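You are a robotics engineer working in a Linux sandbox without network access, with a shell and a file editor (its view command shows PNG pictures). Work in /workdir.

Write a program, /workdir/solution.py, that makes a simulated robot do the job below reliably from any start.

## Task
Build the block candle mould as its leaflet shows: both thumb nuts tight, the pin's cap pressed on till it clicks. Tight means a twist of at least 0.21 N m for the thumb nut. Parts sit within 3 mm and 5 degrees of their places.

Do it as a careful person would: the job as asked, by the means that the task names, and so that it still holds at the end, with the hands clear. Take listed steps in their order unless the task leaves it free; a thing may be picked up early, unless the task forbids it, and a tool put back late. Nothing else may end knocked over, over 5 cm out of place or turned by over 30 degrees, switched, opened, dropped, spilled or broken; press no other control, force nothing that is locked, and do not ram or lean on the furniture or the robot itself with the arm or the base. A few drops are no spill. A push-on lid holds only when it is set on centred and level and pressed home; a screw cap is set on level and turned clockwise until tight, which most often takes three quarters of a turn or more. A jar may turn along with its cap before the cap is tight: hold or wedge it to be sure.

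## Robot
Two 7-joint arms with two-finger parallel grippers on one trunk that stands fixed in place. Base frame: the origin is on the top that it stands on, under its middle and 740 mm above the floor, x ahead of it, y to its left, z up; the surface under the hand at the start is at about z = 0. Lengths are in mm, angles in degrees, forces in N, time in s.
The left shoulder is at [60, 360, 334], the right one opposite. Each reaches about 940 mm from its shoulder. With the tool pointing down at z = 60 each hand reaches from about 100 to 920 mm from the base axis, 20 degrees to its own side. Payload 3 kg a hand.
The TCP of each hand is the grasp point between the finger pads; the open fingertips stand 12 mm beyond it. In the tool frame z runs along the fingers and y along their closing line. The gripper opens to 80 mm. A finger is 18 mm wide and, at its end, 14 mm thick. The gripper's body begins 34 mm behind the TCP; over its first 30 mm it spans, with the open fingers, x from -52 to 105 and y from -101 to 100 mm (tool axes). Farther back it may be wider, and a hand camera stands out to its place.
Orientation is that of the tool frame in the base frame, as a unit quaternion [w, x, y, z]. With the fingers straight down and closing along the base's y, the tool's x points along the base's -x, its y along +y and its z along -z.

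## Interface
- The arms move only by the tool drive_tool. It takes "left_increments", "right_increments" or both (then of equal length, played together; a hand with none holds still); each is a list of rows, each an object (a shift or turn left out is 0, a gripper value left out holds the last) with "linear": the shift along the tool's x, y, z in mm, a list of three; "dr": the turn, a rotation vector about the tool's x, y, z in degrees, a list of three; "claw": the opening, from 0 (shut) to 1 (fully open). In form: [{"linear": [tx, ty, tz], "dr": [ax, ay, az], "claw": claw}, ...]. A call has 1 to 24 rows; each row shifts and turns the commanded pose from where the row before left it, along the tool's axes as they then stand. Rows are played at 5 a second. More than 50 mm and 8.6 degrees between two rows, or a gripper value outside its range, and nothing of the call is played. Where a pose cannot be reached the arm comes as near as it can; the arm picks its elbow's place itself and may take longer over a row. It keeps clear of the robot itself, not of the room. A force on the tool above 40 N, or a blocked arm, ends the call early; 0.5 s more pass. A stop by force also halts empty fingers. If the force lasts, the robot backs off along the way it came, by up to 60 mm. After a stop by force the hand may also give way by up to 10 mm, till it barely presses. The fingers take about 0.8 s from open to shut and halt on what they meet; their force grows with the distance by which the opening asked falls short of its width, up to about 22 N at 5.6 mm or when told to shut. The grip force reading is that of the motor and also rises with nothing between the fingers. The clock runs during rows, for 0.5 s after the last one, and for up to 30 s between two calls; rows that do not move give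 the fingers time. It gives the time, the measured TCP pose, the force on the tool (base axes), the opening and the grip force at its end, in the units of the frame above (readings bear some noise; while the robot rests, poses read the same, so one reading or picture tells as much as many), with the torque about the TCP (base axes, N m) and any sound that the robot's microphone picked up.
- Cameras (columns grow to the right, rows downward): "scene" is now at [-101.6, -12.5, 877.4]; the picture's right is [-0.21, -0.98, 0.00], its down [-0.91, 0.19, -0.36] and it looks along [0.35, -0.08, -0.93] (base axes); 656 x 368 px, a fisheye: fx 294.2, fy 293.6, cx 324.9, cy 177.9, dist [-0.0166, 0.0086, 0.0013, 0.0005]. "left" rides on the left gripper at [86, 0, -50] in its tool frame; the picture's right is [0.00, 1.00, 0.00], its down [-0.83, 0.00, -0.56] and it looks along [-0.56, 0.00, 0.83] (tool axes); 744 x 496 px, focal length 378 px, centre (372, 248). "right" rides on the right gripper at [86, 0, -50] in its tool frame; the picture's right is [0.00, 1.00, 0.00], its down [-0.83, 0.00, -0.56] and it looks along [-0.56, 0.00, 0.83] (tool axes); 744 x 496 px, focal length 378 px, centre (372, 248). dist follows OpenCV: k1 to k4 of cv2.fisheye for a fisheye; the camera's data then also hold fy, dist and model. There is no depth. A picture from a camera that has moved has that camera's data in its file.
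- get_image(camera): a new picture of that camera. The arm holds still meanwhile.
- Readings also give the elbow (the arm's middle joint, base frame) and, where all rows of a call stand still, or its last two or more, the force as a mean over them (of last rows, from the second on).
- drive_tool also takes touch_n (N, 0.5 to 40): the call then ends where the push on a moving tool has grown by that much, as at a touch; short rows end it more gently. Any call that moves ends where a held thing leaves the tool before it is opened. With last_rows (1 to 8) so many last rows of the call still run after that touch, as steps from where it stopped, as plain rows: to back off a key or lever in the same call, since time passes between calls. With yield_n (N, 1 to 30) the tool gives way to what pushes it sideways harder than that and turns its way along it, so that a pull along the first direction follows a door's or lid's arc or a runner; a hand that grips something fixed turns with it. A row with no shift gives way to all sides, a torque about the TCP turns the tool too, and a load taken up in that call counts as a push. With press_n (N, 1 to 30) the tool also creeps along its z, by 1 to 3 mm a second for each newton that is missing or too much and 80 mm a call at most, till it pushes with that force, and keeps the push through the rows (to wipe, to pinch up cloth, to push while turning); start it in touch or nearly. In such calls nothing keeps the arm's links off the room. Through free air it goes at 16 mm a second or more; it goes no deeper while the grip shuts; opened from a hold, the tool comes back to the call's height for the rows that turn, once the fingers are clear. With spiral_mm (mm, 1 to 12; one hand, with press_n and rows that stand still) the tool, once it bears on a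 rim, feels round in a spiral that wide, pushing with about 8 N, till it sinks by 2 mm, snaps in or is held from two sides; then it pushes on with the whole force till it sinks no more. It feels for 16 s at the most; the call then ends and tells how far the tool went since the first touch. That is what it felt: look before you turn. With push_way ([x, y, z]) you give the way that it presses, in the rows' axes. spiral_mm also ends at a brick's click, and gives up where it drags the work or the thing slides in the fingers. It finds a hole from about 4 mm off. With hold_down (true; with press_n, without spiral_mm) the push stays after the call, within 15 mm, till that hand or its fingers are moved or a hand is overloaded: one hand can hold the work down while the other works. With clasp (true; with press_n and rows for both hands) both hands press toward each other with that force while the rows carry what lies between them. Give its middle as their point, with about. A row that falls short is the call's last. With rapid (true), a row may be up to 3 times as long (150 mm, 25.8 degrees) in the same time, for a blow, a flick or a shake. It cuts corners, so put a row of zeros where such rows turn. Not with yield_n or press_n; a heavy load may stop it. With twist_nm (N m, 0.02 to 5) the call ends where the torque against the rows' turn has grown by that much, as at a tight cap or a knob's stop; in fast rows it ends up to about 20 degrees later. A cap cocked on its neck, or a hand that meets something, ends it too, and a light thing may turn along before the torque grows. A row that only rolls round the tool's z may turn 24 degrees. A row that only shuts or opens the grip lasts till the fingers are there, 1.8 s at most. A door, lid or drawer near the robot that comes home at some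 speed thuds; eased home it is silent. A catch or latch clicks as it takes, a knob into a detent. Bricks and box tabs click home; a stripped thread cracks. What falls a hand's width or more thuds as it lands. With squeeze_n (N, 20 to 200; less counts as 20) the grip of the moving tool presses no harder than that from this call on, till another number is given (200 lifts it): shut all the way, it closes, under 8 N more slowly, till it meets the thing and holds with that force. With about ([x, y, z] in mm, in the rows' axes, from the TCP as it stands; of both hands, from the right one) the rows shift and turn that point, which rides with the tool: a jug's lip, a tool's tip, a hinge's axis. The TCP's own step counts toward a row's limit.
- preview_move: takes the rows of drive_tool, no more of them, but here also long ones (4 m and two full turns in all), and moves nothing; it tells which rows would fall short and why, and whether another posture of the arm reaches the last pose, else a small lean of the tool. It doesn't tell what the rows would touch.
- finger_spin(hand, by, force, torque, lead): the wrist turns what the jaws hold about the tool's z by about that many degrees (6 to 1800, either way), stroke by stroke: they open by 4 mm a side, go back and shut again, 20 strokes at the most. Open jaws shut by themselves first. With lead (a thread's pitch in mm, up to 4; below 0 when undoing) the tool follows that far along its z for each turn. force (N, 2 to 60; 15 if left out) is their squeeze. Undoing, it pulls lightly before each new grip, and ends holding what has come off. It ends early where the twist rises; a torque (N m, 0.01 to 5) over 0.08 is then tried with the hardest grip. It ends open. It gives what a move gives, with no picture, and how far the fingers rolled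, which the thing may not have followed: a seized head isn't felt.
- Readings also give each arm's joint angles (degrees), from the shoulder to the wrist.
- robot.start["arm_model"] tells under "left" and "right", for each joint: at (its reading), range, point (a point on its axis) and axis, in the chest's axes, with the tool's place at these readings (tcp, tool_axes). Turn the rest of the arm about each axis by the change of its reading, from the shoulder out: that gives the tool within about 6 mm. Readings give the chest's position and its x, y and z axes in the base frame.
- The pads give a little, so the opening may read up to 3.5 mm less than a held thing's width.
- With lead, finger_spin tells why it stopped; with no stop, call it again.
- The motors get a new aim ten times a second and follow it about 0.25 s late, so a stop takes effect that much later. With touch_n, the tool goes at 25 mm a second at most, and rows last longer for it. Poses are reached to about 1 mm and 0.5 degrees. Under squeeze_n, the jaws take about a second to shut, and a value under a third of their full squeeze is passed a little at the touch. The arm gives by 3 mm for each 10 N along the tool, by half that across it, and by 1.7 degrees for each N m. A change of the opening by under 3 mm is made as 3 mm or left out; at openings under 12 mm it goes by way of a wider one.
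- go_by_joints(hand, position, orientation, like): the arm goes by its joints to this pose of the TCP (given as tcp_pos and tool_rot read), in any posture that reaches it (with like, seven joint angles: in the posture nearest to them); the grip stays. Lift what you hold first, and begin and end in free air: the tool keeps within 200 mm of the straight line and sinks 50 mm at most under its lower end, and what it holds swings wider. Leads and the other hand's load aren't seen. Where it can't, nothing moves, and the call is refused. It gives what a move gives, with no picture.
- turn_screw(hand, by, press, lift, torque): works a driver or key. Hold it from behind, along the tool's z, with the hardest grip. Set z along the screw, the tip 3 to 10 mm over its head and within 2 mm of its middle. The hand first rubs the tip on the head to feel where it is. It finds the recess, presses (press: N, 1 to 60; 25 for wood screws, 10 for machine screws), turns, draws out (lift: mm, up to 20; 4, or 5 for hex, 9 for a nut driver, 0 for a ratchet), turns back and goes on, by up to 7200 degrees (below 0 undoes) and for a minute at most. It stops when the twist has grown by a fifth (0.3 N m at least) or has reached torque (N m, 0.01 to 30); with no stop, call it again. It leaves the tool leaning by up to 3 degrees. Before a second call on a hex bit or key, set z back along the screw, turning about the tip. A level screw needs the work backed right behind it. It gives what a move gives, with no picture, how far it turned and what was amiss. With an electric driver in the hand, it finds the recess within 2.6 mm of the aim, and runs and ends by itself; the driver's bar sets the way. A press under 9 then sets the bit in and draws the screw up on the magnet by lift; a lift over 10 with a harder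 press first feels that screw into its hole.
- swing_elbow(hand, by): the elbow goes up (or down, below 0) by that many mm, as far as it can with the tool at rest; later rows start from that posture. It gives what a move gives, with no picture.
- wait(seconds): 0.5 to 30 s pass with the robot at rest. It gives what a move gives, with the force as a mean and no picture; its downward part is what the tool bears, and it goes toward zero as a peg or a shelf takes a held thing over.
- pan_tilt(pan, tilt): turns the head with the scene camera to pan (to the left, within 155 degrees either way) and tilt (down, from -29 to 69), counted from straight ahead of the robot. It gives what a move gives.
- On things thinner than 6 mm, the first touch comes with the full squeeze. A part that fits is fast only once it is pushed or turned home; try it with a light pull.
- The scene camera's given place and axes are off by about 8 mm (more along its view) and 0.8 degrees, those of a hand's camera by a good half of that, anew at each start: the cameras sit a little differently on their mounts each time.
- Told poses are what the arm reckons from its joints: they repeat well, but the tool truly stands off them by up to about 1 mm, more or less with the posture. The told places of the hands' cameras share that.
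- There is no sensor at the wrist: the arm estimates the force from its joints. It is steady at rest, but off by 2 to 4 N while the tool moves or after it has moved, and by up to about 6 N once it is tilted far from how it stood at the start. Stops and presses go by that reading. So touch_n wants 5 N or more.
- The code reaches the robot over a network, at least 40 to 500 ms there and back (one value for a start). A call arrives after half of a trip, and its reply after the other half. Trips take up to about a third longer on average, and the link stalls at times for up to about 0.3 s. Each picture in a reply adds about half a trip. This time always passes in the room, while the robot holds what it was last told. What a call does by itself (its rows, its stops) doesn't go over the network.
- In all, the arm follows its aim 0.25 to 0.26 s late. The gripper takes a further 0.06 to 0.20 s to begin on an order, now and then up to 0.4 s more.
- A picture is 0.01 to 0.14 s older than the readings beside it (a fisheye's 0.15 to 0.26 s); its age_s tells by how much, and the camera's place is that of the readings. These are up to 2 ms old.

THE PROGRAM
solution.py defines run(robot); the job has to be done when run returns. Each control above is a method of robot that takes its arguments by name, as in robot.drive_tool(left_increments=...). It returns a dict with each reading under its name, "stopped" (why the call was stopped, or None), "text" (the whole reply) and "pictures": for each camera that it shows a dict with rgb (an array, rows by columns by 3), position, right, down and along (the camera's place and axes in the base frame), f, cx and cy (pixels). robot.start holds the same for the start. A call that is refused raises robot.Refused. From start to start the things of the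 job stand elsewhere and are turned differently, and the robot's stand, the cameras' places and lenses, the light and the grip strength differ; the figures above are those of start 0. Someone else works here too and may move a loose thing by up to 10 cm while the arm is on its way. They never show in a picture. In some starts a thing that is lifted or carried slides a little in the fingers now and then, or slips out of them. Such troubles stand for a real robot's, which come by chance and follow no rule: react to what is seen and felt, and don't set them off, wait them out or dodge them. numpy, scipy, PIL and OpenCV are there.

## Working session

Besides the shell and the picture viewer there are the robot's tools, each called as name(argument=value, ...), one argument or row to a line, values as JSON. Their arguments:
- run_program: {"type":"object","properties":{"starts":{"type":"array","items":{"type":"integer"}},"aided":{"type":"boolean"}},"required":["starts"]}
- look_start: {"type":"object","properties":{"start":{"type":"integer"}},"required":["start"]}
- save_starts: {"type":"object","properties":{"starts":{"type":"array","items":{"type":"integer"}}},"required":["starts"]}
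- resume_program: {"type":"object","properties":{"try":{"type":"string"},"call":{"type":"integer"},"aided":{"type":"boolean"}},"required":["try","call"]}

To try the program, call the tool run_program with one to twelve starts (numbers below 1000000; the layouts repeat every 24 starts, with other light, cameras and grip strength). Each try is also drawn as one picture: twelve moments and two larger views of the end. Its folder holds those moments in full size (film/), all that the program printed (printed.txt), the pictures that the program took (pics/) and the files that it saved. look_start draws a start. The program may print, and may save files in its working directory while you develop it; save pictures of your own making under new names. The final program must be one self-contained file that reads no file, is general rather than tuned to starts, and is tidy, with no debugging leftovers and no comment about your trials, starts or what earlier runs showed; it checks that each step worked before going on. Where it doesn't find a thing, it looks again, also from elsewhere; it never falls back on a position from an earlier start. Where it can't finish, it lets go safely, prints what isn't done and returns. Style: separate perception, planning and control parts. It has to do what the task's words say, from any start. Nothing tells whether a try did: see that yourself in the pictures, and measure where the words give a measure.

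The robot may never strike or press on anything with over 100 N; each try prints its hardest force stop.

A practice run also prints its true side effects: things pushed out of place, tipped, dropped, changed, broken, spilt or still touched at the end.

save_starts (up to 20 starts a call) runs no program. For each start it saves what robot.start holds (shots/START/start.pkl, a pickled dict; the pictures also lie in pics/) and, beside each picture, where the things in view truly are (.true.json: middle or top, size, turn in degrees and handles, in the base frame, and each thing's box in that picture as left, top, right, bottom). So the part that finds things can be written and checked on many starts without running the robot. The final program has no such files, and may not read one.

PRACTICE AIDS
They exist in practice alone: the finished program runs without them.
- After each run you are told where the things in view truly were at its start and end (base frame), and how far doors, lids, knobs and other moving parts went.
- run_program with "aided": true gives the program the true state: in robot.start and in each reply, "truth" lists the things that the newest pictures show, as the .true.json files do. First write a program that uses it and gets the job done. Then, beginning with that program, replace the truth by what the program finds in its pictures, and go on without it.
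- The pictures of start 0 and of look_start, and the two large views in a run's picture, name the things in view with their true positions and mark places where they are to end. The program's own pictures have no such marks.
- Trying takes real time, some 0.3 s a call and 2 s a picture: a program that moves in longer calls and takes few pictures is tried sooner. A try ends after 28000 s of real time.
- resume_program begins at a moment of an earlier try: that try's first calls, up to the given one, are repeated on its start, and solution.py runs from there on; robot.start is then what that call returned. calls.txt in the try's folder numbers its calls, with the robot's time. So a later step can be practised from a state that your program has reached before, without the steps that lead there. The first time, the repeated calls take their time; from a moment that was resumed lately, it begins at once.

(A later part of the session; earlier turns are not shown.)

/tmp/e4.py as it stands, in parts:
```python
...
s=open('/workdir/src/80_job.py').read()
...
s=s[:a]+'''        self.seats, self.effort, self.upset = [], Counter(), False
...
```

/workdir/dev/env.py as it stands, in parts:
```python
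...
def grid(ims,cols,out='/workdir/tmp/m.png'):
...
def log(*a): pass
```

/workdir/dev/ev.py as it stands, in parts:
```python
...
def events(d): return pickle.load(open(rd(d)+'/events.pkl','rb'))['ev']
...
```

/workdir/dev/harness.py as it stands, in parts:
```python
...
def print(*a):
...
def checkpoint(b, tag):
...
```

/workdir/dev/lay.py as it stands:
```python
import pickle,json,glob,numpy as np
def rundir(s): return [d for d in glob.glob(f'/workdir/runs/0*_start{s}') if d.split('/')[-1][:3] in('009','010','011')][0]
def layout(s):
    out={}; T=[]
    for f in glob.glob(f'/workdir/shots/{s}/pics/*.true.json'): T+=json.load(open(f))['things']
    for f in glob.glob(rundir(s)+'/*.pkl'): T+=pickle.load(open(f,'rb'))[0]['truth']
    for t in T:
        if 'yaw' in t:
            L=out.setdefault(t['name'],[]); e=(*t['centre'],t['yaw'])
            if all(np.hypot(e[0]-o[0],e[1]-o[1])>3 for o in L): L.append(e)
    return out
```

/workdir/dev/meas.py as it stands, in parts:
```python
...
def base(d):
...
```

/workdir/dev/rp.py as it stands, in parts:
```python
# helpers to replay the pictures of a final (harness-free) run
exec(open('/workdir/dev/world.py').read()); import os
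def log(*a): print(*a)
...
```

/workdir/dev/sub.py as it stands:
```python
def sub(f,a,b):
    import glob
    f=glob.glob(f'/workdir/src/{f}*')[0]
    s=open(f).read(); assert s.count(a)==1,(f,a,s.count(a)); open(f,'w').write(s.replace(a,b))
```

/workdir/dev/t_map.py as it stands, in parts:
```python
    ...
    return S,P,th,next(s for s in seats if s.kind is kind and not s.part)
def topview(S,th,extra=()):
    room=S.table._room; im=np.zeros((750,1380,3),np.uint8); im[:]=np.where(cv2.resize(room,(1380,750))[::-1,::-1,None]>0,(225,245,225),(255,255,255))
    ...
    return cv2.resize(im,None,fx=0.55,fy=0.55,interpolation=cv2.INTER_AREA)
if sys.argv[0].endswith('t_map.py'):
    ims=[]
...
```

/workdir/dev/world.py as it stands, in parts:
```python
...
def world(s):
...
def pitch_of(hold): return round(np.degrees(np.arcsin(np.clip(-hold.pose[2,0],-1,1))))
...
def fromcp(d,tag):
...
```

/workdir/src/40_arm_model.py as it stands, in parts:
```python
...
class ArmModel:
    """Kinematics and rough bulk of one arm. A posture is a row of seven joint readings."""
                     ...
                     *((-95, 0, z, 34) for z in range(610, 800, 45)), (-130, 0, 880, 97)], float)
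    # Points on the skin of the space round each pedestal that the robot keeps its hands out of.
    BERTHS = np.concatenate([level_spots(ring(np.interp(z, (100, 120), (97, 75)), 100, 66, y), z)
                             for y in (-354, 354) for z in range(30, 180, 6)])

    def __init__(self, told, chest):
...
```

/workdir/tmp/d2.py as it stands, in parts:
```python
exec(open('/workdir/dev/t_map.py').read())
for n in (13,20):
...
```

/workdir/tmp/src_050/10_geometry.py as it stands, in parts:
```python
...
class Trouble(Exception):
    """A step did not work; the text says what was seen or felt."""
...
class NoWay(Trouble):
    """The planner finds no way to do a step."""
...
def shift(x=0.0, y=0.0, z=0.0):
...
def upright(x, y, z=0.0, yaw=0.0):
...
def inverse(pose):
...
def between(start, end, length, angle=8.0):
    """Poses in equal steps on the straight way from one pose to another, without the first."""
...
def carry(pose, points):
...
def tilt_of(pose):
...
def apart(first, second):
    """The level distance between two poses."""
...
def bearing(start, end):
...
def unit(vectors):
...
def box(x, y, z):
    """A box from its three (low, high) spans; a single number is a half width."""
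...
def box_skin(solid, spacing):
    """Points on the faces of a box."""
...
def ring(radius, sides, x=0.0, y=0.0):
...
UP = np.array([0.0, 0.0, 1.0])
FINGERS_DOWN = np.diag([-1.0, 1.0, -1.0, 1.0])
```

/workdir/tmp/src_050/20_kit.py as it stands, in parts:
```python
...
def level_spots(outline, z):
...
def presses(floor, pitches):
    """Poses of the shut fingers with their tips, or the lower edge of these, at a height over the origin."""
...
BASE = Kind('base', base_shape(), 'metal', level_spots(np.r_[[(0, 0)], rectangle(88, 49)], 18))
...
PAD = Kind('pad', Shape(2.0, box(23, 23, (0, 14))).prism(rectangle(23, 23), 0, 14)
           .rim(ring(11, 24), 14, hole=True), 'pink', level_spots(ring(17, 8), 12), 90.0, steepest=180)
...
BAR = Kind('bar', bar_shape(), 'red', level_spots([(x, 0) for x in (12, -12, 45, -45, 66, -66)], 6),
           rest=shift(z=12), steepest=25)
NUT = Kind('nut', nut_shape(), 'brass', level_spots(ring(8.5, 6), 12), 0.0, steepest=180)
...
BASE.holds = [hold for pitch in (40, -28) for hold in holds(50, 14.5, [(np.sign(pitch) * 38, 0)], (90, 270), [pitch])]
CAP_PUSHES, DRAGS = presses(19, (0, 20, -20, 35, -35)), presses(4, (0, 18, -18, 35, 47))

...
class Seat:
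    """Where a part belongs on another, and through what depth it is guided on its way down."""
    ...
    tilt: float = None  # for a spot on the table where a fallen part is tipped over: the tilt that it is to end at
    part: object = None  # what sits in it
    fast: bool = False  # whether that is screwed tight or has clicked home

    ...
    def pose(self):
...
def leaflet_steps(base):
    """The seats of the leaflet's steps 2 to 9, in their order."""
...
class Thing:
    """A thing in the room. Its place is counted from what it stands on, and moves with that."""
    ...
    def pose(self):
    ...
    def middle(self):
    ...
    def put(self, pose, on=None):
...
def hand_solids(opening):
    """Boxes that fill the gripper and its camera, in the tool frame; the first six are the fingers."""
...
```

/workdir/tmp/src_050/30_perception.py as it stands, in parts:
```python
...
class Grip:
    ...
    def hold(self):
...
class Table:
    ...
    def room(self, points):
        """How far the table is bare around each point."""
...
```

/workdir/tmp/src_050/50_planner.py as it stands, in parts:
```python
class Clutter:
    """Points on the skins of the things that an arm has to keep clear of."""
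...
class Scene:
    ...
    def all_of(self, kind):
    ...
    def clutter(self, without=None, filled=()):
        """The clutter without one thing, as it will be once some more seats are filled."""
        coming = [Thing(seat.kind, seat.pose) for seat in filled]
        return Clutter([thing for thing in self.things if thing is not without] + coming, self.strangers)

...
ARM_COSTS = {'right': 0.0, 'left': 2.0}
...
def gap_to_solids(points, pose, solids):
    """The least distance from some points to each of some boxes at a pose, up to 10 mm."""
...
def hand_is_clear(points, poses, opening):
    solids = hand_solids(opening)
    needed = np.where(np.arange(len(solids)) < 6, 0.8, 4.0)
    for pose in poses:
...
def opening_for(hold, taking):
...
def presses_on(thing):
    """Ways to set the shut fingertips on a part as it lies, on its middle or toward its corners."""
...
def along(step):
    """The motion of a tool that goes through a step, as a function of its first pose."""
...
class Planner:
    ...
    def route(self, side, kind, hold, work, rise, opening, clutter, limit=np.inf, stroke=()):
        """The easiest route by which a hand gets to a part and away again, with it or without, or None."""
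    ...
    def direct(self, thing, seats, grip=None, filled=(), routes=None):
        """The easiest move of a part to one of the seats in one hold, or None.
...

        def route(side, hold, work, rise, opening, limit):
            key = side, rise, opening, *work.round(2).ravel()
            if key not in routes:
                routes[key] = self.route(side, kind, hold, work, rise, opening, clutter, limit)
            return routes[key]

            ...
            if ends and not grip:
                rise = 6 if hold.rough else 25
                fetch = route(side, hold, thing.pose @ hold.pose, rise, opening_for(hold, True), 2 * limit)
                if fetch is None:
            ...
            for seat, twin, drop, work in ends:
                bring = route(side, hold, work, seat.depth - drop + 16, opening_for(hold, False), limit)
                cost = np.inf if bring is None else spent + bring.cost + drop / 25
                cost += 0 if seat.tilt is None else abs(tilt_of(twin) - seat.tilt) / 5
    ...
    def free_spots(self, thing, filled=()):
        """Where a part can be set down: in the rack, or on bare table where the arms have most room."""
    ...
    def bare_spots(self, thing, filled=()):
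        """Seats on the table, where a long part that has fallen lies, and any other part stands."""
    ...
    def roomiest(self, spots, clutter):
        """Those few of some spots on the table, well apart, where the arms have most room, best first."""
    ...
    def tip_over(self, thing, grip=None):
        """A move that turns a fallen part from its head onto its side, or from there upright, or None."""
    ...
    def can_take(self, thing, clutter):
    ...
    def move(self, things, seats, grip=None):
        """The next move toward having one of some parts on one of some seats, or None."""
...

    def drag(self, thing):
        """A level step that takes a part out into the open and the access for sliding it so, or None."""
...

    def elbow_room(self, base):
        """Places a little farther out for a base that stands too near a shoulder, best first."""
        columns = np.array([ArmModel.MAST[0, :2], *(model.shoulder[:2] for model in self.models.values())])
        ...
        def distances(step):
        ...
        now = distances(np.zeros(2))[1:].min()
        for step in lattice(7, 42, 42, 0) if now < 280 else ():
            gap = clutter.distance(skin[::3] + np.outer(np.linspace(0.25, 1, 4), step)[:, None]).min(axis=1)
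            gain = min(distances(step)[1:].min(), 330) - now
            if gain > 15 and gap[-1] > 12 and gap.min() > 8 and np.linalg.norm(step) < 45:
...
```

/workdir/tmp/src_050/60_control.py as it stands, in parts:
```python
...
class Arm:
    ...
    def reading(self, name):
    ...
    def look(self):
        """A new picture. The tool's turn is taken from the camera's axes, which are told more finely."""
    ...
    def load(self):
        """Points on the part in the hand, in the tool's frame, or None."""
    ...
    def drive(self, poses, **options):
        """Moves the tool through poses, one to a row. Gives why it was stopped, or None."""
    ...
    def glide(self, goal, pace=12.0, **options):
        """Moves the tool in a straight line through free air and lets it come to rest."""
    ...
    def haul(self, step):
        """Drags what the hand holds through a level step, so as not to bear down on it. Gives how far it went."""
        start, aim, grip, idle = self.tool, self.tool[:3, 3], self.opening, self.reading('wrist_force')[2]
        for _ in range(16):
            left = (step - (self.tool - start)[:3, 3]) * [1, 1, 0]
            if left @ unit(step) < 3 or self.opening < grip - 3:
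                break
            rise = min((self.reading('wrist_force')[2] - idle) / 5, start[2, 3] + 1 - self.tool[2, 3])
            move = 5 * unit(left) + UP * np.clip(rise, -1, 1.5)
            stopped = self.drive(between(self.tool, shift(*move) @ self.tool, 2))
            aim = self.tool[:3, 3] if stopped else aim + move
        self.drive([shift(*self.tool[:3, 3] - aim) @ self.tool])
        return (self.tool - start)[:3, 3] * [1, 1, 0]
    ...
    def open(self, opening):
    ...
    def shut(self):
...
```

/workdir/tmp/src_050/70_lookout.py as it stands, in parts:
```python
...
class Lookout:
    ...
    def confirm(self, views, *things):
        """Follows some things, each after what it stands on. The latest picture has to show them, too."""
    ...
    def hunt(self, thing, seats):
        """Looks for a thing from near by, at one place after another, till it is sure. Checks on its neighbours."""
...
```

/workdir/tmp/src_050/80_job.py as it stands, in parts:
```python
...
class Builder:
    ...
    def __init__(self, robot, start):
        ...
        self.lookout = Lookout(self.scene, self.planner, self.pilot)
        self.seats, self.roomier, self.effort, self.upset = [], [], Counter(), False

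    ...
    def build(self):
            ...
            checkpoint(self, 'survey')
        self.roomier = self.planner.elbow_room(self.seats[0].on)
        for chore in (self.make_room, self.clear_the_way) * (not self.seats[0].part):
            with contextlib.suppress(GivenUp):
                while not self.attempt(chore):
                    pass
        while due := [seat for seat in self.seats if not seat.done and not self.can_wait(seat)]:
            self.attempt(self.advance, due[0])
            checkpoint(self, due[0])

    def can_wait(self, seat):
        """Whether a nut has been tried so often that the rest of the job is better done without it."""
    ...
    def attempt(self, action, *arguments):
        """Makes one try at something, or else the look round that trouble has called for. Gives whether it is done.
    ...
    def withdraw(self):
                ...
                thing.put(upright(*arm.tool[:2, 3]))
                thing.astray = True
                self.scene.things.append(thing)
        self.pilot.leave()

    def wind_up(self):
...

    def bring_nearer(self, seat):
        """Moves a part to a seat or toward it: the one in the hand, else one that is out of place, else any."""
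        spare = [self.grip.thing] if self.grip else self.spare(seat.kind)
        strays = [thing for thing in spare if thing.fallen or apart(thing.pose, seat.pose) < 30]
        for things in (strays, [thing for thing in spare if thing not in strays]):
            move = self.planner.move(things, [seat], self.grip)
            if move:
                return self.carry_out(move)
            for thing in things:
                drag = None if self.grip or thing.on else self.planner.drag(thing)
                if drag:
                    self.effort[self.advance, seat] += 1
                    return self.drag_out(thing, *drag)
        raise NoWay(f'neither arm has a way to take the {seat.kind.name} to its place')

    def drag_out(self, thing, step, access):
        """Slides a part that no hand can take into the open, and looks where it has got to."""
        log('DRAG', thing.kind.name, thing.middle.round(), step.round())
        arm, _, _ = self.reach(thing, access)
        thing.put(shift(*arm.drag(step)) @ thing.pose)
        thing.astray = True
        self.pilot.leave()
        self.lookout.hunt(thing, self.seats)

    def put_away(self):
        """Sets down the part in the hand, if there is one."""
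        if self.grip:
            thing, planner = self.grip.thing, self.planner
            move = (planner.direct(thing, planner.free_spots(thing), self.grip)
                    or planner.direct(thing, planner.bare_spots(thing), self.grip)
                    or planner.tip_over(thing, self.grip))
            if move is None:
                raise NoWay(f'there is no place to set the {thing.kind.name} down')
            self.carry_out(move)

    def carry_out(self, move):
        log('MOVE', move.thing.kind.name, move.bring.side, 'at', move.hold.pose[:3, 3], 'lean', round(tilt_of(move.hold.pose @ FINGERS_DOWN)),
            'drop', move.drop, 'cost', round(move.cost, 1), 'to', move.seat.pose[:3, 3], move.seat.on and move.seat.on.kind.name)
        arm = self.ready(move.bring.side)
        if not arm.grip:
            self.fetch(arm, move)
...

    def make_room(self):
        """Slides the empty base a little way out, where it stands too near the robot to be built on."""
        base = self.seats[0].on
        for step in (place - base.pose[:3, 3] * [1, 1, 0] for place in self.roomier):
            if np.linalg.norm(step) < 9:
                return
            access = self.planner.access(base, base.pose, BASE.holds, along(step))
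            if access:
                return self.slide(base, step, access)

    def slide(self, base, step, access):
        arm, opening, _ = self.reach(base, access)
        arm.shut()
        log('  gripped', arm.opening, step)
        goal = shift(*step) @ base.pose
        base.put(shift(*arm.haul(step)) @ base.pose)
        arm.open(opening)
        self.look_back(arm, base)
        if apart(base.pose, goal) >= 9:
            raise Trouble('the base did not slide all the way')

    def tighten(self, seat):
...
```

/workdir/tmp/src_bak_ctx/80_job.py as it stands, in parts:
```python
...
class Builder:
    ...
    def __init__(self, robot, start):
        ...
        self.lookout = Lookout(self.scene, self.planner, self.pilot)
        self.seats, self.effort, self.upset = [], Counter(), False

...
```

```bash
cd /workdir; python3 - <<'E'
exec(open('dev/sub.py').read())
sub('50',"return Clutter([thing for thing in self.things if thing is not without] + coming, self.strangers)",
"things = [thing for thing in self.things if thing is not without]\n        return Clutter(things + coming, self.strangers, ArmModel.BERTHS)")
sub('20',"presses(4, (0, 18, -18, 35, 47))","presses(4, (0, 18, -18, 35, 47, 56))")
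E
cat > tmp/p8.py <<'E'
exec(open('/workdir/dev/world.py').read())
def show(m): return f'{m.bring.side[0]}{-pitch_of(m.hold)}({m.cost:.0f},f{m.fetch.cost:.0f})>{m.seat.on.kind.name if m.seat.on else "table"}' if m else None
S,P=fromcp('048_start231','survey'); base=S.all_of(BASE)[0]; pad=S.all_of(PAD)[0]
for pos in ((326,-393,-131),(353,-401,-130),(369,-407,-129)):
    base.put(upright(pos[0],pos[1],0,pos[2])); t=time.time()
    m=P.move([pad],[leaflet_steps(base)[0]]); print(pos,show(m),round(time.time()-t)); t=time.time()
    d=P.drag(pad); print('  drag',d and (d[0].round(),d[1][1].side,round(tilt_of(d[1][1].work@FINGERS_DOWN)),round(d[1][1].cost)),round(time.time()-t),flush=True)
E
OMP_NUM_THREADS=1 python3 tmp/p8.py
```

```text
(326, -393, -131) None 2
  drag None 10
(353, -401, -130) None 2
  drag None 9
(369, -407, -129) r46(15,f4)>table 8
  drag (array([  90., -156.,    0.]), 'right', 56, 8) 1
```

```bash
cd /workdir; cat > tmp/p9.py <<'E'
exec(open('/workdir/dev/world.py').read())
src=open('/workdir/dev/t_map.py').read(); exec(src[src.index('def topview'):src.index('if sys.argv')])
ims=[]
for r in ('048_start231','048_start220','048_start236','048_start217'):
    S,P=fromcp(r,'survey'); base=S.all_of(BASE)[0]
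    ims.append(topview(S,S.all_of(PAD)[0],P.elbow_room(base)))
    print(r,base.pose[:2,3].round(),[(p-base.pose[:3,3])[:2].round().tolist() for p in P.elbow_room(base)])
grid(ims,2)
E
OMP_NUM_THREADS=1 python3 tmp/p9.py; grep -n "gripped" -A32 runs/048_start231/log.txt | sed -n 1,60p | cut -c1-150 | grep -v track
```

```text
048_start231 [ 325. -393.] [[42.0, -14.0], [42.0, 7.0], [35.0, -21.0], [42.0, 14.0], [28.0, -7.0], [28.0, -28.0], [28.0, 7.0], [21.0, -7.0]]
048_start220 [ 324. -411.] [[42.0, -14.0], [42.0, 7.0], [35.0, -7.0], [28.0, -7.0], [28.0, -14.0], [21.0, 0.0], [28.0, 14.0], [14.0, -7.0]]
048_start236 [ 307. -414.] [[35.0, -28.0], [35.0, -7.0], [35.0, 0.0], [35.0, 7.0], [35.0, 21.0], [21.0, -7.0], [21.0, 0.0], [28.0, 21.0]]
048_start217 [ 381. -414.] []
68:  gripped 53.3 [ 42. -14.   0.]
69-43 82s drive r 3  p [ 354.5 -418.3   30. ] z [-0.36  0.32] F [-9.8  2.3  6.4] M [-0.02  0.   -0.05] w 53.3   
70-44 84s drive r 3  p [ 357.1 -419.8   29.7] z [-0.37  0.32] F [-16.7   0.6   4. ] M [ 0.23 -0.12  0.26] w 53.3   
71-45 85s drive r 3  p [ 360.7 -420.9   29.9] z [-0.37  0.32] F [-19.    3.4   6.8] M [ 0.13 -0.09  0.31] w 53.3   
72-46 86s drive r 3  p [ 365.6 -422.4   30.6] z [-0.37  0.32] F [-18.3   2.7   2. ] M [-0.02 -0.3   0.32] w 53.3   
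73-47 87s drive r 3  p [ 371.1 -424.1   31.2] z [-0.37  0.32] F [-17.5   3.6   1.9] M [-0.12 -0.03  0.37] w 53.3   
74-48 88s drive r 3  p [ 375.3 -425.5   31.8] z [-0.37  0.32] F [-21.    2.9   6.1] M [ 0.   -0.01  0.38] w 53.3   
75-49 90s drive r 3  p [ 379.7 -426.8   32.3] z [-0.37  0.32] F [-23.6   4.1  13.4] M [0.05 0.04 0.21] w 53.3   
76-50 91s drive r 3  p [ 382.9 -427.8   32.7] z [-0.38  0.32] F [-30.1   6.4  19.7] M [0.06 0.05 0.27] w 53.3   
77-51 92s drive r 3  p [ 384.8 -428.3   32.8] z [-0.38  0.32] F [-0.1  0.2  1.6] M [-0.51  0.12  0.02] w 52.9  stopped in row 3 (right hand): the forc
78-52 93s drive r 3  p [ 384.9 -428.3   32.8] z [-0.38  0.33] F [-10.3   3.1   9.4] M [-0.42  0.18 -0.07] w 52.9   
79-53 95s drive r 3  p [ 385.1 -428.4   32.8] z [-0.39  0.33] F [-23.3   7.1  17.1] M [ 0.07 -0.11 -0.1 ] w 52.9   
80-54 96s drive r 3  p [ 387.5 -430.    33.2] z [-0.4   0.33] F [-1.6 -0.3  2.4] M [-0.33 -0.17 -0.08] w 52.9  stopped in row 3 (right hand): the forc
81-55 98s drive r 3  p [ 387.6 -430.1   33.2] z [-0.4   0.34] F [-15.2   0.6  10.3] M [-0.14 -0.18 -0.1 ] w 52.9   
82-56 99s drive r 3  p [ 388.5 -430.    32.9] z [-0.41  0.34] F [-26.9   1.7  18.9] M [-0.03  0.    0.03] w 53.3   
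83-57 100s drive r 3  p [ 390.9 -430.8   33.4] z [-0.42  0.34] F [ 4.3 -0.2  0.4] M [-0.56  0.14 -0.09] w 52.9  stopped in row 3 (right hand): the for
84-58 101s drive r 3  p [ 391.  -430.9   33.4] z [-0.42  0.34] F [-6.7  1.8  6.8] M [-0.33  0.03 -0.14] w 52.9   
85-59 102s drive r 1  p [ 390.9 -430.8   33.4] z [-0.41  0.34] F [ 4.2 -1.3 -0.9] M [-0.43  0.11 -0.12] w 52.9   
86-60 104s drive r 2  p [ 390.9 -430.8   33.3] z [-0.41  0.34] F [-0.4  0.5  0.9] M [-0.22 -0.01 -0.2 ] w 57.6   
87-61 106s drive r 6  p [ 389.1 -430.    59.3] z [-0.41  0.34] F [ 0.1 -0.7  0. ] M [-0.13  0.04 -0.36] w 57.6   
88-62 108s drive r 6  p [ 353.6 -418.4   98.9] z [-0.36  0.31] F [ 1.4 -0.6  0.8] M [-0.23  0.14 -0.05] w 57.6   
89-63 image right
90-64 111s drive r 13  p [ 353.7 -418.3  330.2] z [-0.35  0.31] F [ 0.3 -0.2  1.1] M [-0.04 -0.02 -0.21] w 57.6 [ -15  -27   -3  144    9   89 -158]  
91-65 image right
93-## Trouble: the base did not slide all the way.
94-66 116s go_by r 0  p [ 390.5 -429.   508.9] z [-0.56 -0.  ] F [ 2.3 -1.1  0. ] M [ 0.03 -0.01 -0.2 ] w 57.6 [ -7 -16  -1 108  -6 122 -10]  
95-67 117s drive r 1  p [ 390.5 -429.   508.7] z [-0.56 -0.  ] F [ 2.5 -1.1 -0.2] M [ 0.04  0.01 -0.21] w 57.6   
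96-68 image right
97-69 119s go_by r 0  p [390.4 -58.5 508.7] z [-0.55 -0.  ] F [0.8 0.2 1.8] M [-0.08 -0.06 -0.05] w 57.6 [ 10  -2  22  94  20 116  36]  
98-70 120s drive r 1  p [390.4 -58.6 508.6] z [-0.56 -0.  ] F [0.6 0.6 1.8] M [-0.16 -0.06 -0.06] w 57.6   
99-71 image right
--
127:  gripped 53.3 [10.36 -3.09  0.  ]
128-83 144s drive r 3  p [ 388.7 -428.9   30.2] z [-0.36  0.31] F [-12.8   3.7   8.6] M [-0.19  0.03  0.01] w 53.3   
129-84 145s drive r 3  p [ 390.7 -429.4   29.7] z [-0.37  0.31] F [-18.7   1.7   7.2] M [-0.47  0.21  0.05] w 53.3   
130-85 146s drive r 3  p [ 395.1 -431.1   30.3] z [-0.37  0.3 ] F [-20.3   2.6   6.5] M [-0.11  0.22  0.28] w 53.3   
131-86 147s drive r 3  p [ 400.6 -432.6   31.2] z [-0.37  0.31] F [-17.9   0.4   4.3] M [ 0.08 -0.1   0.16] w 53.3   
132-87 148s drive r 1  p [ 400.5 -432.4   31.2] z [-0.36  0.3 ] F [-2.4 -1.5  0.9] M [ 0.13 -0.31  0.2 ] w 53.3   
133-88 150s drive r 2  p [ 400.3 -432.3   31.2] z [-0.36  0.3 ] F [-2.5 -0.1  0.8] M [-0.06 -0.22 -0.07] w 58.3   
134-89 152s drive r 6  p [ 400.1 -432.6   57.8] z [-0.36  0.3 ] F [ 0.  -0.3  0.7] M [-0.18 -0.11 -0.06] w 58.0   
135-90 153s drive r 5  p [ 386.2 -428.6   98.7] z [-0.36  0.3 ] F [ 1.5 -0.5 -0.1] M [ 0.07  0.11 -0.13] w 58.0   
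136-91 image right
137-92 157s drive r 13  p [ 386.  -428.8  330.2] z [-0.36  0.3 ] F [ 0.5 -1.8  1. ] M [-0.09  0.06 -0.17] w 58.0 [ -12  -21   -6  139    9   88 -159] 
138-93 image right
140-## Trouble: neither arm has a way to take the pad to its place.
141-94 191s go_by r 0  p [ 390.2 -429.4  508.7] z [-0.56 -0.  ] F [-0.5 -0.2  0.5] M [-0.08 -0.2  -0.33] w 58.0 [ -6 -16  -2 108  -6 121  -9]  
142-95 192s drive r 1  p [ 390.3 -429.3  508.5] z [-0.56 -0.  ] F [-0.5 -0.4  0.2] M [-0.07 -0.18 -0.34] w 58.0   
143-96 image right
144-97 195s go_by r 0  p [391.4 -60.5 508.9] z [-0.56  0.  ] F [0.7 0.3 2.1] M [-0.1   0.    0.06] w 58.0 [ 11  -2  21  94  20 116  36]  
145-98 196s drive r 1  p [390.7 -58.9 508.8] z [-0.56  0.  ] F [ 1.2 -0.7  1.9] M [-0.04  0.05  0.03] w 58.0   
146-99 image right
```

View /workdir/tmp/m.png

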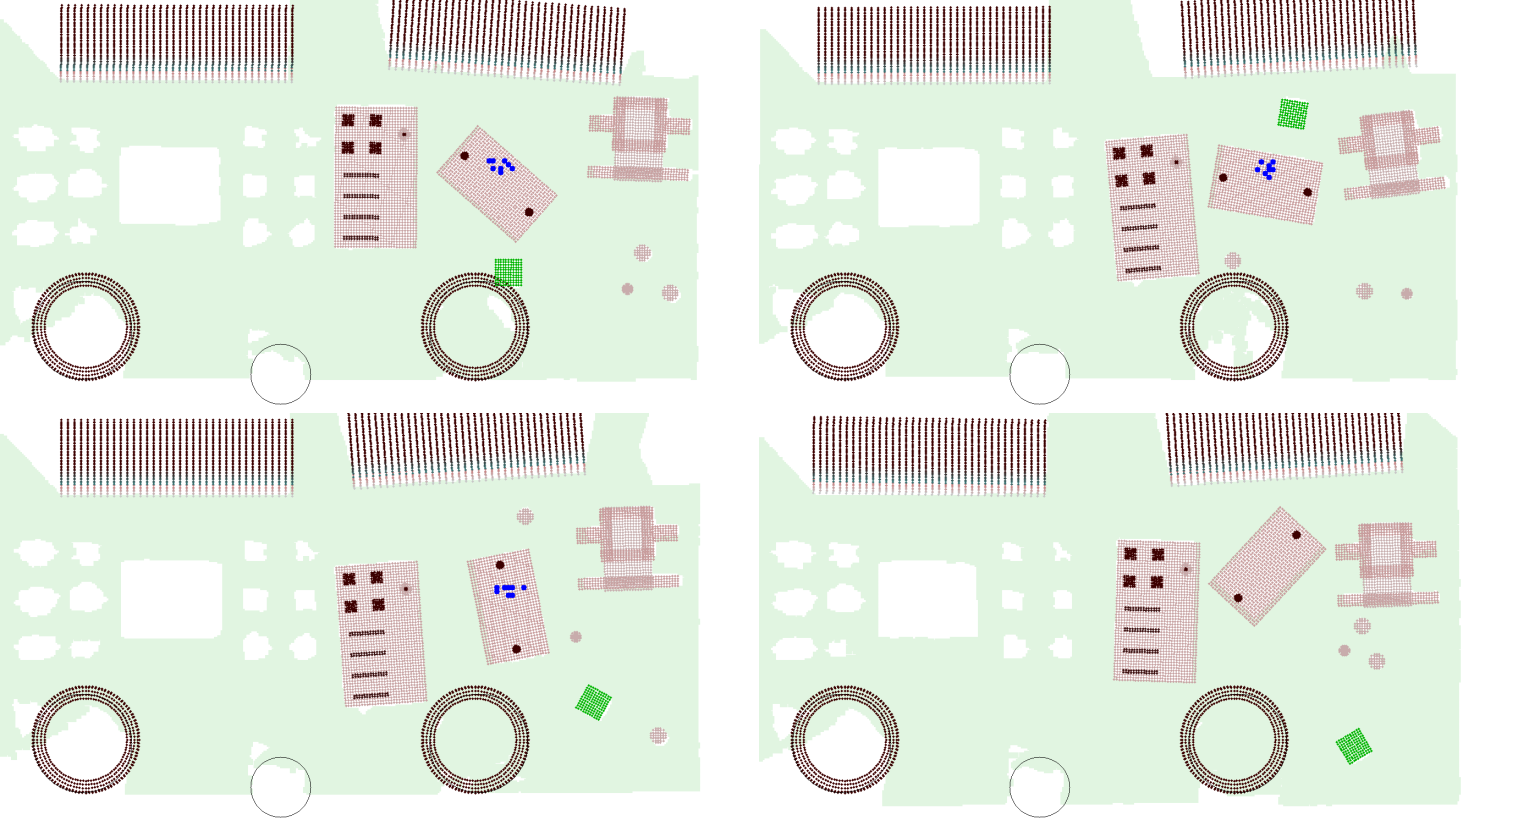

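```bash
cd /workdir; cat > tmp/p8.py <<'E'
exec(open('/workdir/dev/world.py').read())
def show(m): return f'{m.bring.side[0]}{-pitch_of(m.hold)}({m.cost:.0f},f{m.fetch.cost:.0f})' if m else None
S,P=fromcp('048_start231','survey'); base=S.all_of(BASE)[0]; pad=S.all_of(PAD)[0]
for x,y in ((358,-404),(363,-406),(363,-398),(367,-386),(360,-414),(375,-410),(390,-415)):
    row=[]
    for yaw in (-136,-131,-126):
        base.put(upright(x,y,0,yaw)); c=S.clutter(pad)
        r=[(round(r.cost),s[0],-pitch_of(h)) for s in ARM_COSTS for h in PAD.holds for r in [P.route(s,PAD,h,pad.pose@h.pose,6,opening_for(h,True),c)] if r]
        d=None if r else P.drag(pad)
        row.append((len(r),min(r,default=None),d and 'drag'))
    print(x,y,row,flush=True)
E
OMP_NUM_THREADS=1 python3 tmp/p8.py
```

```text
358 -404 [(3, (3, 'r', 46), None), (2, (3, 'r', 46), None), (1, (3, 'r', 46), None)]
363 -406 [(3, (3, 'r', 46), None), (3, (3, 'r', 46), None), (1, (3, 'r', 46), None)]
363 -398 [(3, (3, 'r', 46), None), (3, (3, 'r', 46), None), (3, (3, 'r', 46), None)]
367 -386 [(7, (2, 'r', 51), None), (3, (3, 'r', 46), None), (5, (2, 'r', 51), None)]
360 -414 [(0, None, None), (1, (3, 'r', 51), None), (2, (6, 'l', 46), None)]
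375 -410 [(3, (3, 'r', 46), None), (4, (3, 'r', 46), None), (9, (3, 'r', 46), None)]
390 -415 [(9, (3, 'r', 46), None), (11, (3, 'r', 46), None), (14, (3, 'r', 46), None)]
```

```bash
cd /workdir; cat > tmp/p10.py <<'E'
exec(open('/workdir/dev/env.py').read())
ims=[]
for run,line in (('048_start223',1540),('048_start235',1204)):
    E=pickle.load(open(f'/workdir/runs/{run}/events.pkl','rb'))['ev']
    L=open(f'/workdir/runs/{run}/log.txt').read().splitlines()[:line]
    k=[int(l.split()[1]) for l in L if l.startswith('   track') and ' nut ' in l and l.split('[')[1].split(']')[0].count(',')>=3][-1]
    for n,(f,cx,cy),tool,mount,op in E[k]['views'][:3]:
        im=cv2.imread(f'/workdir/runs/{run}/v{n}.png'); C=inverse(tool@mount)
        def px(P): p=carry(C,P); return np.c_[p[:,0]/p[:,2]*f+cx-.5,p[:,1]/p[:,2]*f+cy-.5]
        c=px(np.array([[100,-350,0.]]))[0]; s=2.2; h=110
        Mx=np.array([[s,0,-(c[0]-h)*s],[0,s,-(c[1]-h)*s]]); im=cv2.warpAffine(im,Mx,(int(2*h*s),)*2,flags=cv2.INTER_CUBIC)
        for r,col in ((72,(0,0,255)),(90,(255,0,0))):
            for p in px(level_spots(ring(r,36,60,-360),0))@Mx[:,:2].T+Mx[:,2]: cv2.circle(im,(int(p[0]),int(p[1])),1,col,-1)
        ims.append(np.ascontiguousarray(im[::-1,::-1]))
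grid(ims,3)
E
python3 tmp/p10.py
```

```text
(no output)
```

View /workdir/tmp/m.png

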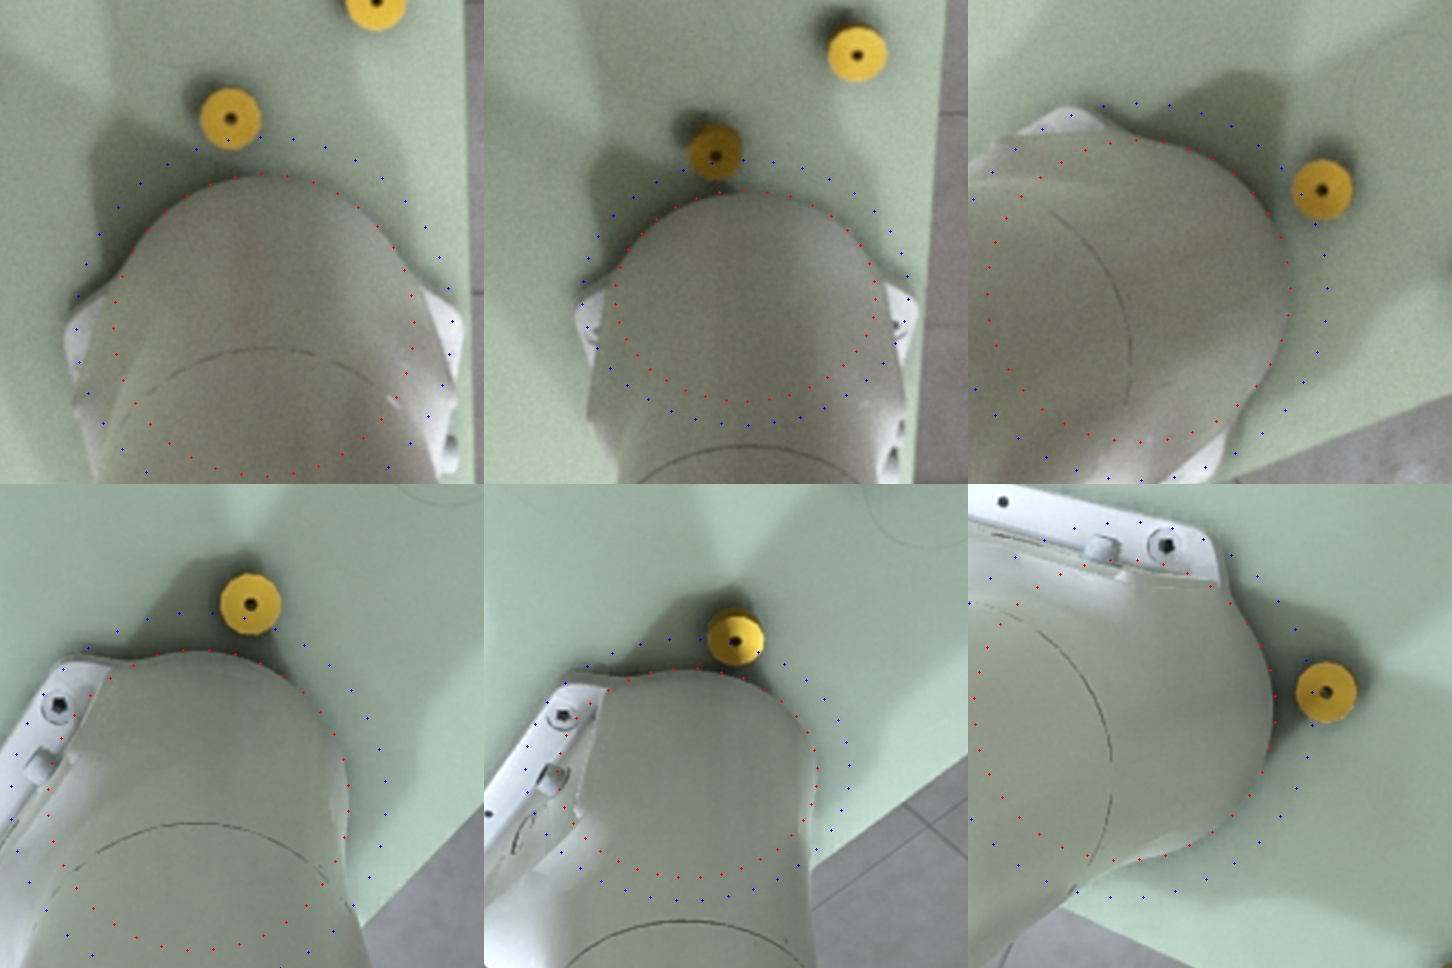

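```bash
cd /workdir; python3 - <<'E'
exec(open('dev/sub.py').read())
sub('40','''    # Points on the skin of the space round each pedestal that the robot keeps its hands out of.
    BERTHS = np.concatenate([level_spots(ring(np.interp(z, (100, 120), (97, 75)), 100, 66, y), z)
                             for y in (-354, 354) for z in range(30, 180, 6)])
''','''    # Points on the pedestals, and on the berths round them that the robot keeps its hands out of.
    PEDESTALS = np.concatenate([points for y in (-360, 360) for points in (
        box_skin(box((-90, 78), (y - 95, y + 95), (0, 16)), 8),
        *(level_spots(ring(73 - z / 9, 80, 60, y), z) for z in range(0, 140, 8)))])
    BERTHS = np.concatenate([level_spots(ring(np.interp(z, (100, 120), (97, 75)), 100, 66, y), z)
                             for y in (-354, 354) for z in range(30, 180, 6)])
''')
sub('50',"self.strangers, ArmModel.BERTHS)","self.strangers, ArmModel.PEDESTALS)")
sub('50','''    solids = hand_solids(opening)
    needed =''','''    solids, berths = hand_solids(opening), ArmModel.BERTHS
    points = np.r_[points, berths[np.abs(berths[:, 1] - poses[0][1, 3]) < 300]]
    needed =''')
sub('20','''    part: object = None  # what sits in it
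''','''    sweep: np.ndarray = None  # for a spot where a part serves as a rake: the level step that it then goes through
    part: object = None  # what sits in it
''')
sub('50','''        def route(side, hold, work, rise, opening, limit):
            key = side, rise, opening, *work.round(2).ravel()
            if key not in routes:
                routes[key] = self.route(side, kind, hold, work, rise, opening, clutter, limit)
''','''        def route(side, hold, work, rise, opening, limit, sweep=None):
            key = side, rise, opening, *work.round(2).ravel()
            if key not in routes:
                stroke = () if sweep is None else along(sweep)(work)
                routes[key] = self.route(side, kind, hold, work, rise, opening, clutter, limit, stroke)
''')
sub('50','''                rise = 6 if hold.rough else 25
''','''                rise = 6 if hold.rough else 36 if thing.on and kind is BAR else 25
''')
sub('50',"opening_for(hold, False), limit)\n                cost = np.inf","opening_for(hold, False), limit, seat.sweep)\n                cost = np.inf")
s=open('src/50_planner.py').read()
a=s.index('    def drag(self, thing):'); b=s.index('    def elbow_room')
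s=s[:a]+'''    def steps_out(self, thing, clutter):
        """For each direction, the level steps through which a part can slide to bare table."""
        kind, start = thing.kind, thing.middle * [1, 1, 0]
        near, skin = clutter.near(thing.pose, 400), carry(thing.pose, kind.shape.skin)
        least_gap = min(gap_to_solids(near, thing.pose, kind.shape.solids).min(), 6) - 1.5
        for way in np.c_[ring(1, 24), np.zeros(24)]:
            ahead, steps = start + way * (((skin - start) @ way).max() + 10), []
            for step in np.outer(np.arange(10, 181, 10), way):
                if gap_to_solids(near, shift(*step) @ thing.pose, kind.shape.solids).min() < least_gap:
                    break
                if step @ way >= 30 and self.scene.table.room(ahead + step) > 0:
                    steps.append(step)
            yield np.reshape(steps, (-1, 3))

    def drag(self, thing):
        """A level step that takes a part out into the open and the access for sliding it so, or None."""
        clutter, start = self.scene.clutter(thing), thing.middle * [1, 1, 0]
        spots = self.roomiest(start + np.concatenate(list(self.steps_out(thing, clutter))), clutter)
        choices = sorted(presses_on(thing), key=lambda hold: hold.cost)
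        for sure, step in itertools.product((True, False), [spot - start for spot in spots]):
            if self.can_take(Thing(thing.kind, shift(*step) @ thing.pose), clutter) is sure:
                access = self.access(thing, thing.pose, choices, along(step))
                if access:
                    return step, access
        return None

    def rake(self, thing, bar):
        """A move that brings the bar's end behind a part, to push it out into the open from there, or None."""
        clutter, start, seats = self.scene.clutter(thing), thing.middle * [1, 1, 0], []
        near, skin = self.scene.clutter(bar).near(thing.pose, 500), carry(thing.pose, thing.kind.shape.skin) - start
        for steps, end in itertools.product(self.steps_out(thing, clutter), (-79, 79)):
            for step in [spot - start for spot in self.roomiest(start + steps[:11], clutter)[:1]]:
                pose = upright(*start[:2], 3, bearing((0, 0), step) - 90) @ shift(end, (skin @ unit(step)).min() - 14)
                gaps = [gap_to_solids(near, pose, BAR.shape.solids)]
                gaps += [gap_to_solids(clutter.near(on, 150), on, BAR.shape.solids) for on in along(step)(pose)]
                if np.min(gaps) > 3.5 and self.can_take(Thing(thing.kind, shift(*step) @ thing.pose), clutter):
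                    seats.append(Seat(BAR, pose, 0, sweep=step))
        return self.direct(bar, seats)

'''+s[b:]
open('src/50_planner.py','w').write(s)

sub('50','''    def elbow_room(self, base):
        """Places a little farther out for a base that stands too near a shoulder, best first."""''',
'''    def elbow_room(self, base, enough=280):
        """Places a little farther out for a base that is not far enough from the shoulders, best first."""''')
sub('50',"if now < 280 else ():","if now < enough else ():")
sub('50',"gain = min(distances(step)[1:].min(), 330) - now","gain = min(distances(step)[1:].min(), enough + 50) - now")

sub('60','''        """Drags what the hand holds through a level step, so as not to bear down on it. Gives how far it went."""
        start, aim, grip, idle = self.tool, self.tool[:3, 3], self.opening, self.reading('wrist_force')[2]
        for _ in range(16):
            left = (step - (self.tool - start)[:3, 3]) * [1, 1, 0]
            if left @ unit(step) < 3 or self.opening < grip - 3:
                break
            rise = min((self.reading('wrist_force')[2] - idle) / 5, start[2, 3] + 1 - self.tool[2, 3])
            move = 5 * unit(left) + UP * np.clip(rise, -1, 1.5)
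            stopped = self.drive(between(self.tool, shift(*move) @ self.tool, 2))
            aim = self.tool[:3, 3] if stopped else aim + move
''','''        """Drags what the hand holds along a level step, till the fingers ride up on it. Gives how far it went."""
        start, aim, grip, idle = self.tool, self.tool[:3, 3], self.opening, self.reading('wrist_force')
        for _ in range(16):
            gone, force = (self.tool - start)[:3, 3], self.reading('wrist_force') - idle
            left = (step - gone) * [1, 1, 0]
            if left @ unit(step) < 3 or self.opening < grip - 3 or np.linalg.norm(force) > 27 or gone[2] > 2.5:
                break
            move = 4 * unit(left) + UP * np.clip(force[2] / 5, 0, 1)
            if self.drive(between(self.tool, shift(*move) @ self.tool, 2)):
                aim = self.tool[:3, 3]
                break
            aim = aim + move
''')

sub('80','''        while due := [seat for seat in self.seats if not seat.done and not self.can_wait(seat)]:
            self.attempt(self.advance, due[0])
            checkpoint(self, due[0])
''','''        while seat := self.next_seat():
            self.attempt(self.advance, seat)
            checkpoint(self, seat)

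    def next_seat(self):
        """The seat that is due, or None. Both nuts go on their studs before either is tightened."""
        due = [seat for seat in self.seats if not seat.done and not self.can_wait(seat)]
        return min(due, key=lambda seat: (seat.kind is not due[0].kind, bool(seat.part)), default=None)
''')
s=open('src/80_job.py').read()
a=s.index('    def bring_nearer(self, seat):'); b=s.index('    def put_away')
s=s[:a]+'''    def bring_nearer(self, seat):
        """Moves a part to a seat or toward it: the one in the hand, else one that is out of place, else any."""
        spare = [self.grip.thing] if self.grip else self.spare(seat.kind)
        loose = [thing for thing in spare if not self.grip and not thing.on]
        strays = [thing for thing in spare if thing.fallen or apart(thing.pose, seat.pose) < 30
                  or thing in loose and not self.planner.can_take(thing, self.scene.clutter(thing))]
        for things in (strays, [thing for thing in spare if thing not in strays]):
            move = self.planner.move(things, [seat], self.grip)
            if move:
                return self.carry_out(move)
            if any(self.drag_out(thing) or self.rake_out(thing) for thing in things if thing in loose):
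                self.effort[self.advance, seat] += 1
                return
        if not self.seats[0].part and not self.grip:
            self.make_room(self.planner.elbow_room(seat.on, 360))
        raise NoWay(f'neither arm has a way to take the {seat.kind.name} to its place')

    def drag_out(self, thing):
        """Slides a part that no hand can take into the open with the fingertips. Gives whether there was a way."""
        step, access = self.planner.drag(thing) or (None, None)
        if access:
            log('DRAG', thing.kind.name, thing.middle.round(), step.round())
            arm, _, _ = self.reach(thing, access)
            self.track_down(thing, arm.drag(step))
        return bool(access)

    def rake_out(self, thing):
        """Pushes a part into the open with the bar, while that can still be had. Gives whether there was a way."""
        bar, = self.scene.all_of(BAR)
        move = None if thing is bar or any(seat.fast for seat in self.seats) else self.planner.rake(thing, bar)
        if move is None:
            return False
        for seat in self.seats[::-1]:
            if seat.part and seat.kind is NUT:
                nut, seat.part = seat.part, None
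                return self.lay_aside(nut) or self.rake_out(thing)
            if seat.part is bar:
                seat.part = None
        log('RAKE', thing.kind.name, thing.middle.round(), move.seat.sweep.round())
        arm = self.ready(move.bring.side)
        self.fetch(arm, move)
        self.pilot.enter(move.bring)
        arm.glide(move.bring.above)
        self.lookout.confirm([arm.look()], thing)
        behind = move.seat.pose @ move.twin @ inverse(arm.grip.pose)
        arm.glide(shift(z=18) @ behind)
        for goal in (behind, shift(*move.seat.sweep) @ behind):
            arm.glide(goal, pace=4, touch_n=9)
        self.track_down(thing, move.seat.sweep)
        return True

    def track_down(self, thing, step=(0, 0, 0)):
        """Takes the hand away from a part that has slid by about a step or toppled, and looks where it is."""
        thing.put(shift(*step) @ thing.pose)
        thing.astray = True
        self.pilot.leave()
        self.lookout.hunt(thing, self.seats)

    def put_away(self):
        """Sets down the part in the hand, if there is one."""
        if self.grip:
            self.lay_aside(self.grip.thing)

    def lay_aside(self, thing):
        planner = self.planner
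        move = (planner.direct(thing, planner.free_spots(thing), self.grip)
                or planner.direct(thing, planner.bare_spots(thing), self.grip) or planner.tip_over(thing, self.grip))
        if move is None:
            raise NoWay(f'there is no place to set the {thing.kind.name} down')
        self.carry_out(move)

'''+s[s.index('    def carry_out'):]
open('src/80_job.py','w').write(s)
sub('80','''            thing.astray = True
            self.pilot.leave()
            return self.lookout.hunt(thing, self.seats)
''','''            return self.track_down(thing)
''')
sub('80','''    def make_room(self):
        """Slides the empty base a little way out, where it stands too near the robot to be built on."""
        base = self.seats[0].on
        for step in (place - base.pose[:3, 3] * [1, 1, 0] for place in self.roomier):
            if np.linalg.norm(step) < 9:
                return
            access = self.planner.access(base, base.pose, BASE.holds, along(step))
            if access:
                return self.slide(base, step, access)

    def slide(self, base, step, access):
        arm, opening, _ = self.reach(base, access)
        arm.shut()
        log('  gripped', arm.opening, step)
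        goal = shift(*step) @ base.pose
        base.put(shift(*arm.haul(step)) @ base.pose)
        arm.open(opening)
        self.look_back(arm, base)
        if apart(base.pose, goal) >= 9:
            raise Trouble('the base did not slide all the way')
''','''    def make_room(self, places):
        """Slides the empty base to the best of some places that a hand can take it to, in as many grips as needed."""
        base = self.seats[0].on
        for step in (np.subtract(place, (*base.pose[:2, 3], 0)) for place in places):
            if np.linalg.norm(step) < 7:
                return
            access = self.planner.access(base, base.pose, BASE.holds, along(step))
            if access:
                self.slide(base, step, access)
                return self.make_room(places)

    def slide(self, base, step, access):
        arm, opening, _ = self.reach(base, access)
        arm.shut()
        log('  gripped', arm.opening, step)
        before = base.pose
        base.put(shift(*arm.haul(step)) @ before)
        arm.open(opening)
        self.look_back(arm, base)
        if (base.pose - before)[:3, 3] @ unit(step) < 3:
            raise Trouble('the base did not slide')
''')
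sub('80','''        self.roomier = self.planner.elbow_room(self.seats[0].on)
        for chore in (self.make_room, self.clear_the_way) * (not self.seats[0].part):
''','''        make_room = functools.partial(self.make_room, self.planner.elbow_room(self.seats[0].on))
        for chore in (make_room, self.clear_the_way) * (not self.seats[0].part):
''')
sub('80',"self.seats, self.roomier, self.effort, self.upset = [], [], Counter(), False","self.seats, self.effort, self.upset = [], Counter(), False")
E
cat > tmp/p11.py <<'E'
exec(open('/workdir/dev/world.py').read())
def show(m): return f'{m.bring.side[0]}{-pitch_of(m.hold)} at {m.hold.pose[0,3]:.0f} ({m.cost:.0f},f{m.fetch.cost:.0f}) sweep {m.seat.sweep.round()}' if m else None
for run,pos in (('048_start223',(160,-348)),('048_start235',(146,-311)),('048_start235',(150,-380)),('048_start223',(120,-285)),('048_start223',(175,-348))):
    S,P=fromcp(run,'11'); nut=min(S.all_of(NUT),key=lambda t:apart(t.pose,shift(*pos))); nut.put(upright(*pos)); t=time.time()
    print(run,pos,P.can_take(nut,S.clutter(nut)),round(time.time()-t),end=' '); d=P.drag(nut); print(d and d[0],round(time.time()-t),end=' ')
    print(show(P.rake(nut,S.all_of(BAR)[0])),round(time.time()-t),flush=True)
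E
OMP_NUM_THREADS=1 python3 tmp/p11.py; cat dev/m_short.py dev/m_all.py
```

```text
048_start223 (160, -348) False 4 None 37 None 38
048_start235 (146, -311) False 4 None 8 None 14
048_start235 (150, -380) False 4 None 7 None 7
048_start223 (120, -285) False 4 None 40 None 41
048_start223 (175, -348) False 5 [ -0. -80.   0.] 17 l-12 at -14 (6,f0) sweep [ 28. -28.   0.] 25
def _short(self, gap, twist):
    self.stroke(); return True
Wrench.tighten = _short
_gauge = Lookout.gauge
def _g(self, *a):
    _gauge(self, *a); return 0
Lookout.gauge = _g
def dev_main(b, st):
    b.build()
def dev_main(b, st):
    b.build()
```

```bash
cd /workdir; cat > tmp/p12.py <<'E'
exec(open('/workdir/dev/world.py').read())
src=open('/workdir/dev/t_map.py').read(); exec(src[src.index('def topview'):src.index('if sys.argv')]); ims=[]
for run,pos in (('048_start223',(160,-348)),('048_start235',(146,-311))):
    S,P=fromcp(run,'11'); thing=min(S.all_of(NUT),key=lambda t:apart(t.pose,shift(*pos))); thing.put(upright(*pos)); bar=S.all_of(BAR)[0]; self=P
    clutter, start, seats = self.scene.clutter(thing), thing.middle * [1, 1, 0], []
    near, skin = self.scene.clutter(bar).near(thing.pose, 500), carry(thing.pose, thing.kind.shape.skin) - start
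    for steps, end in itertools.product(self.steps_out(thing, clutter), (-79, 79)):
        for step in [spot - start for spot in self.roomiest(start + steps[:11], clutter)[:1]]:
            pose = upright(*start[:2], 3, bearing((0, 0), step) - 90) @ shift(end, (skin @ unit(step)).min() - 14)
            gaps = [gap_to_solids(near, pose, BAR.shape.solids)]
            gaps += [gap_to_solids(clutter.near(on, 150), on, BAR.shape.solids) for on in along(step)(pose)]
            if gaps[0]>0: print(step.round(),end,np.ravel(gaps).round(),self.can_take(Thing(thing.kind, shift(*step) @ thing.pose), clutter))
    ims.append(topview(S,thing))
grid(ims,2)
E
OMP_NUM_THREADS=1 python3 tmp/p12.py
```

```text
[21. 77.  0.] 79 [ 0.  7. -3. -3. -3. -3. -3. -3. -3.] False
[ 25. -43.   0.] -79 [ 5. 10.  8. -2. -3. -3.] True
[ 35. -35.   0.] -79 [ 2.  5. 10. 10. 10.  9.] True
[-34. 126.   0.] 79 [ 1. -2. -2. -2.  2. 10. 10. 10. 10. 10. 10. 10. 10.  9.] True
[-49.  49.   0.] 79 [ 5. 10. 10. 10. 10. 10. 10. 10.] False
[  34. -126.    0.] -79 [ 5.  8. -2. -2. -2. -2. -3. -3. -3. -3. -3. -3. -3. -3.] True
[  65. -113.    0.] -79 [ 5. 10. 10. 10.  8. -2. -2. -2. -2.  4. -3. -3. -3. -3.] True
[ 64. -64.   0.] -79 [ 5. 10. 10. 10. 10. 10. 10.  5. -2. -2.] True
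[ 78. -45.   0.] -79 [ 4.  6.  9. 10. 10. 10. 10. 10. 10. 10.  8.] True
```

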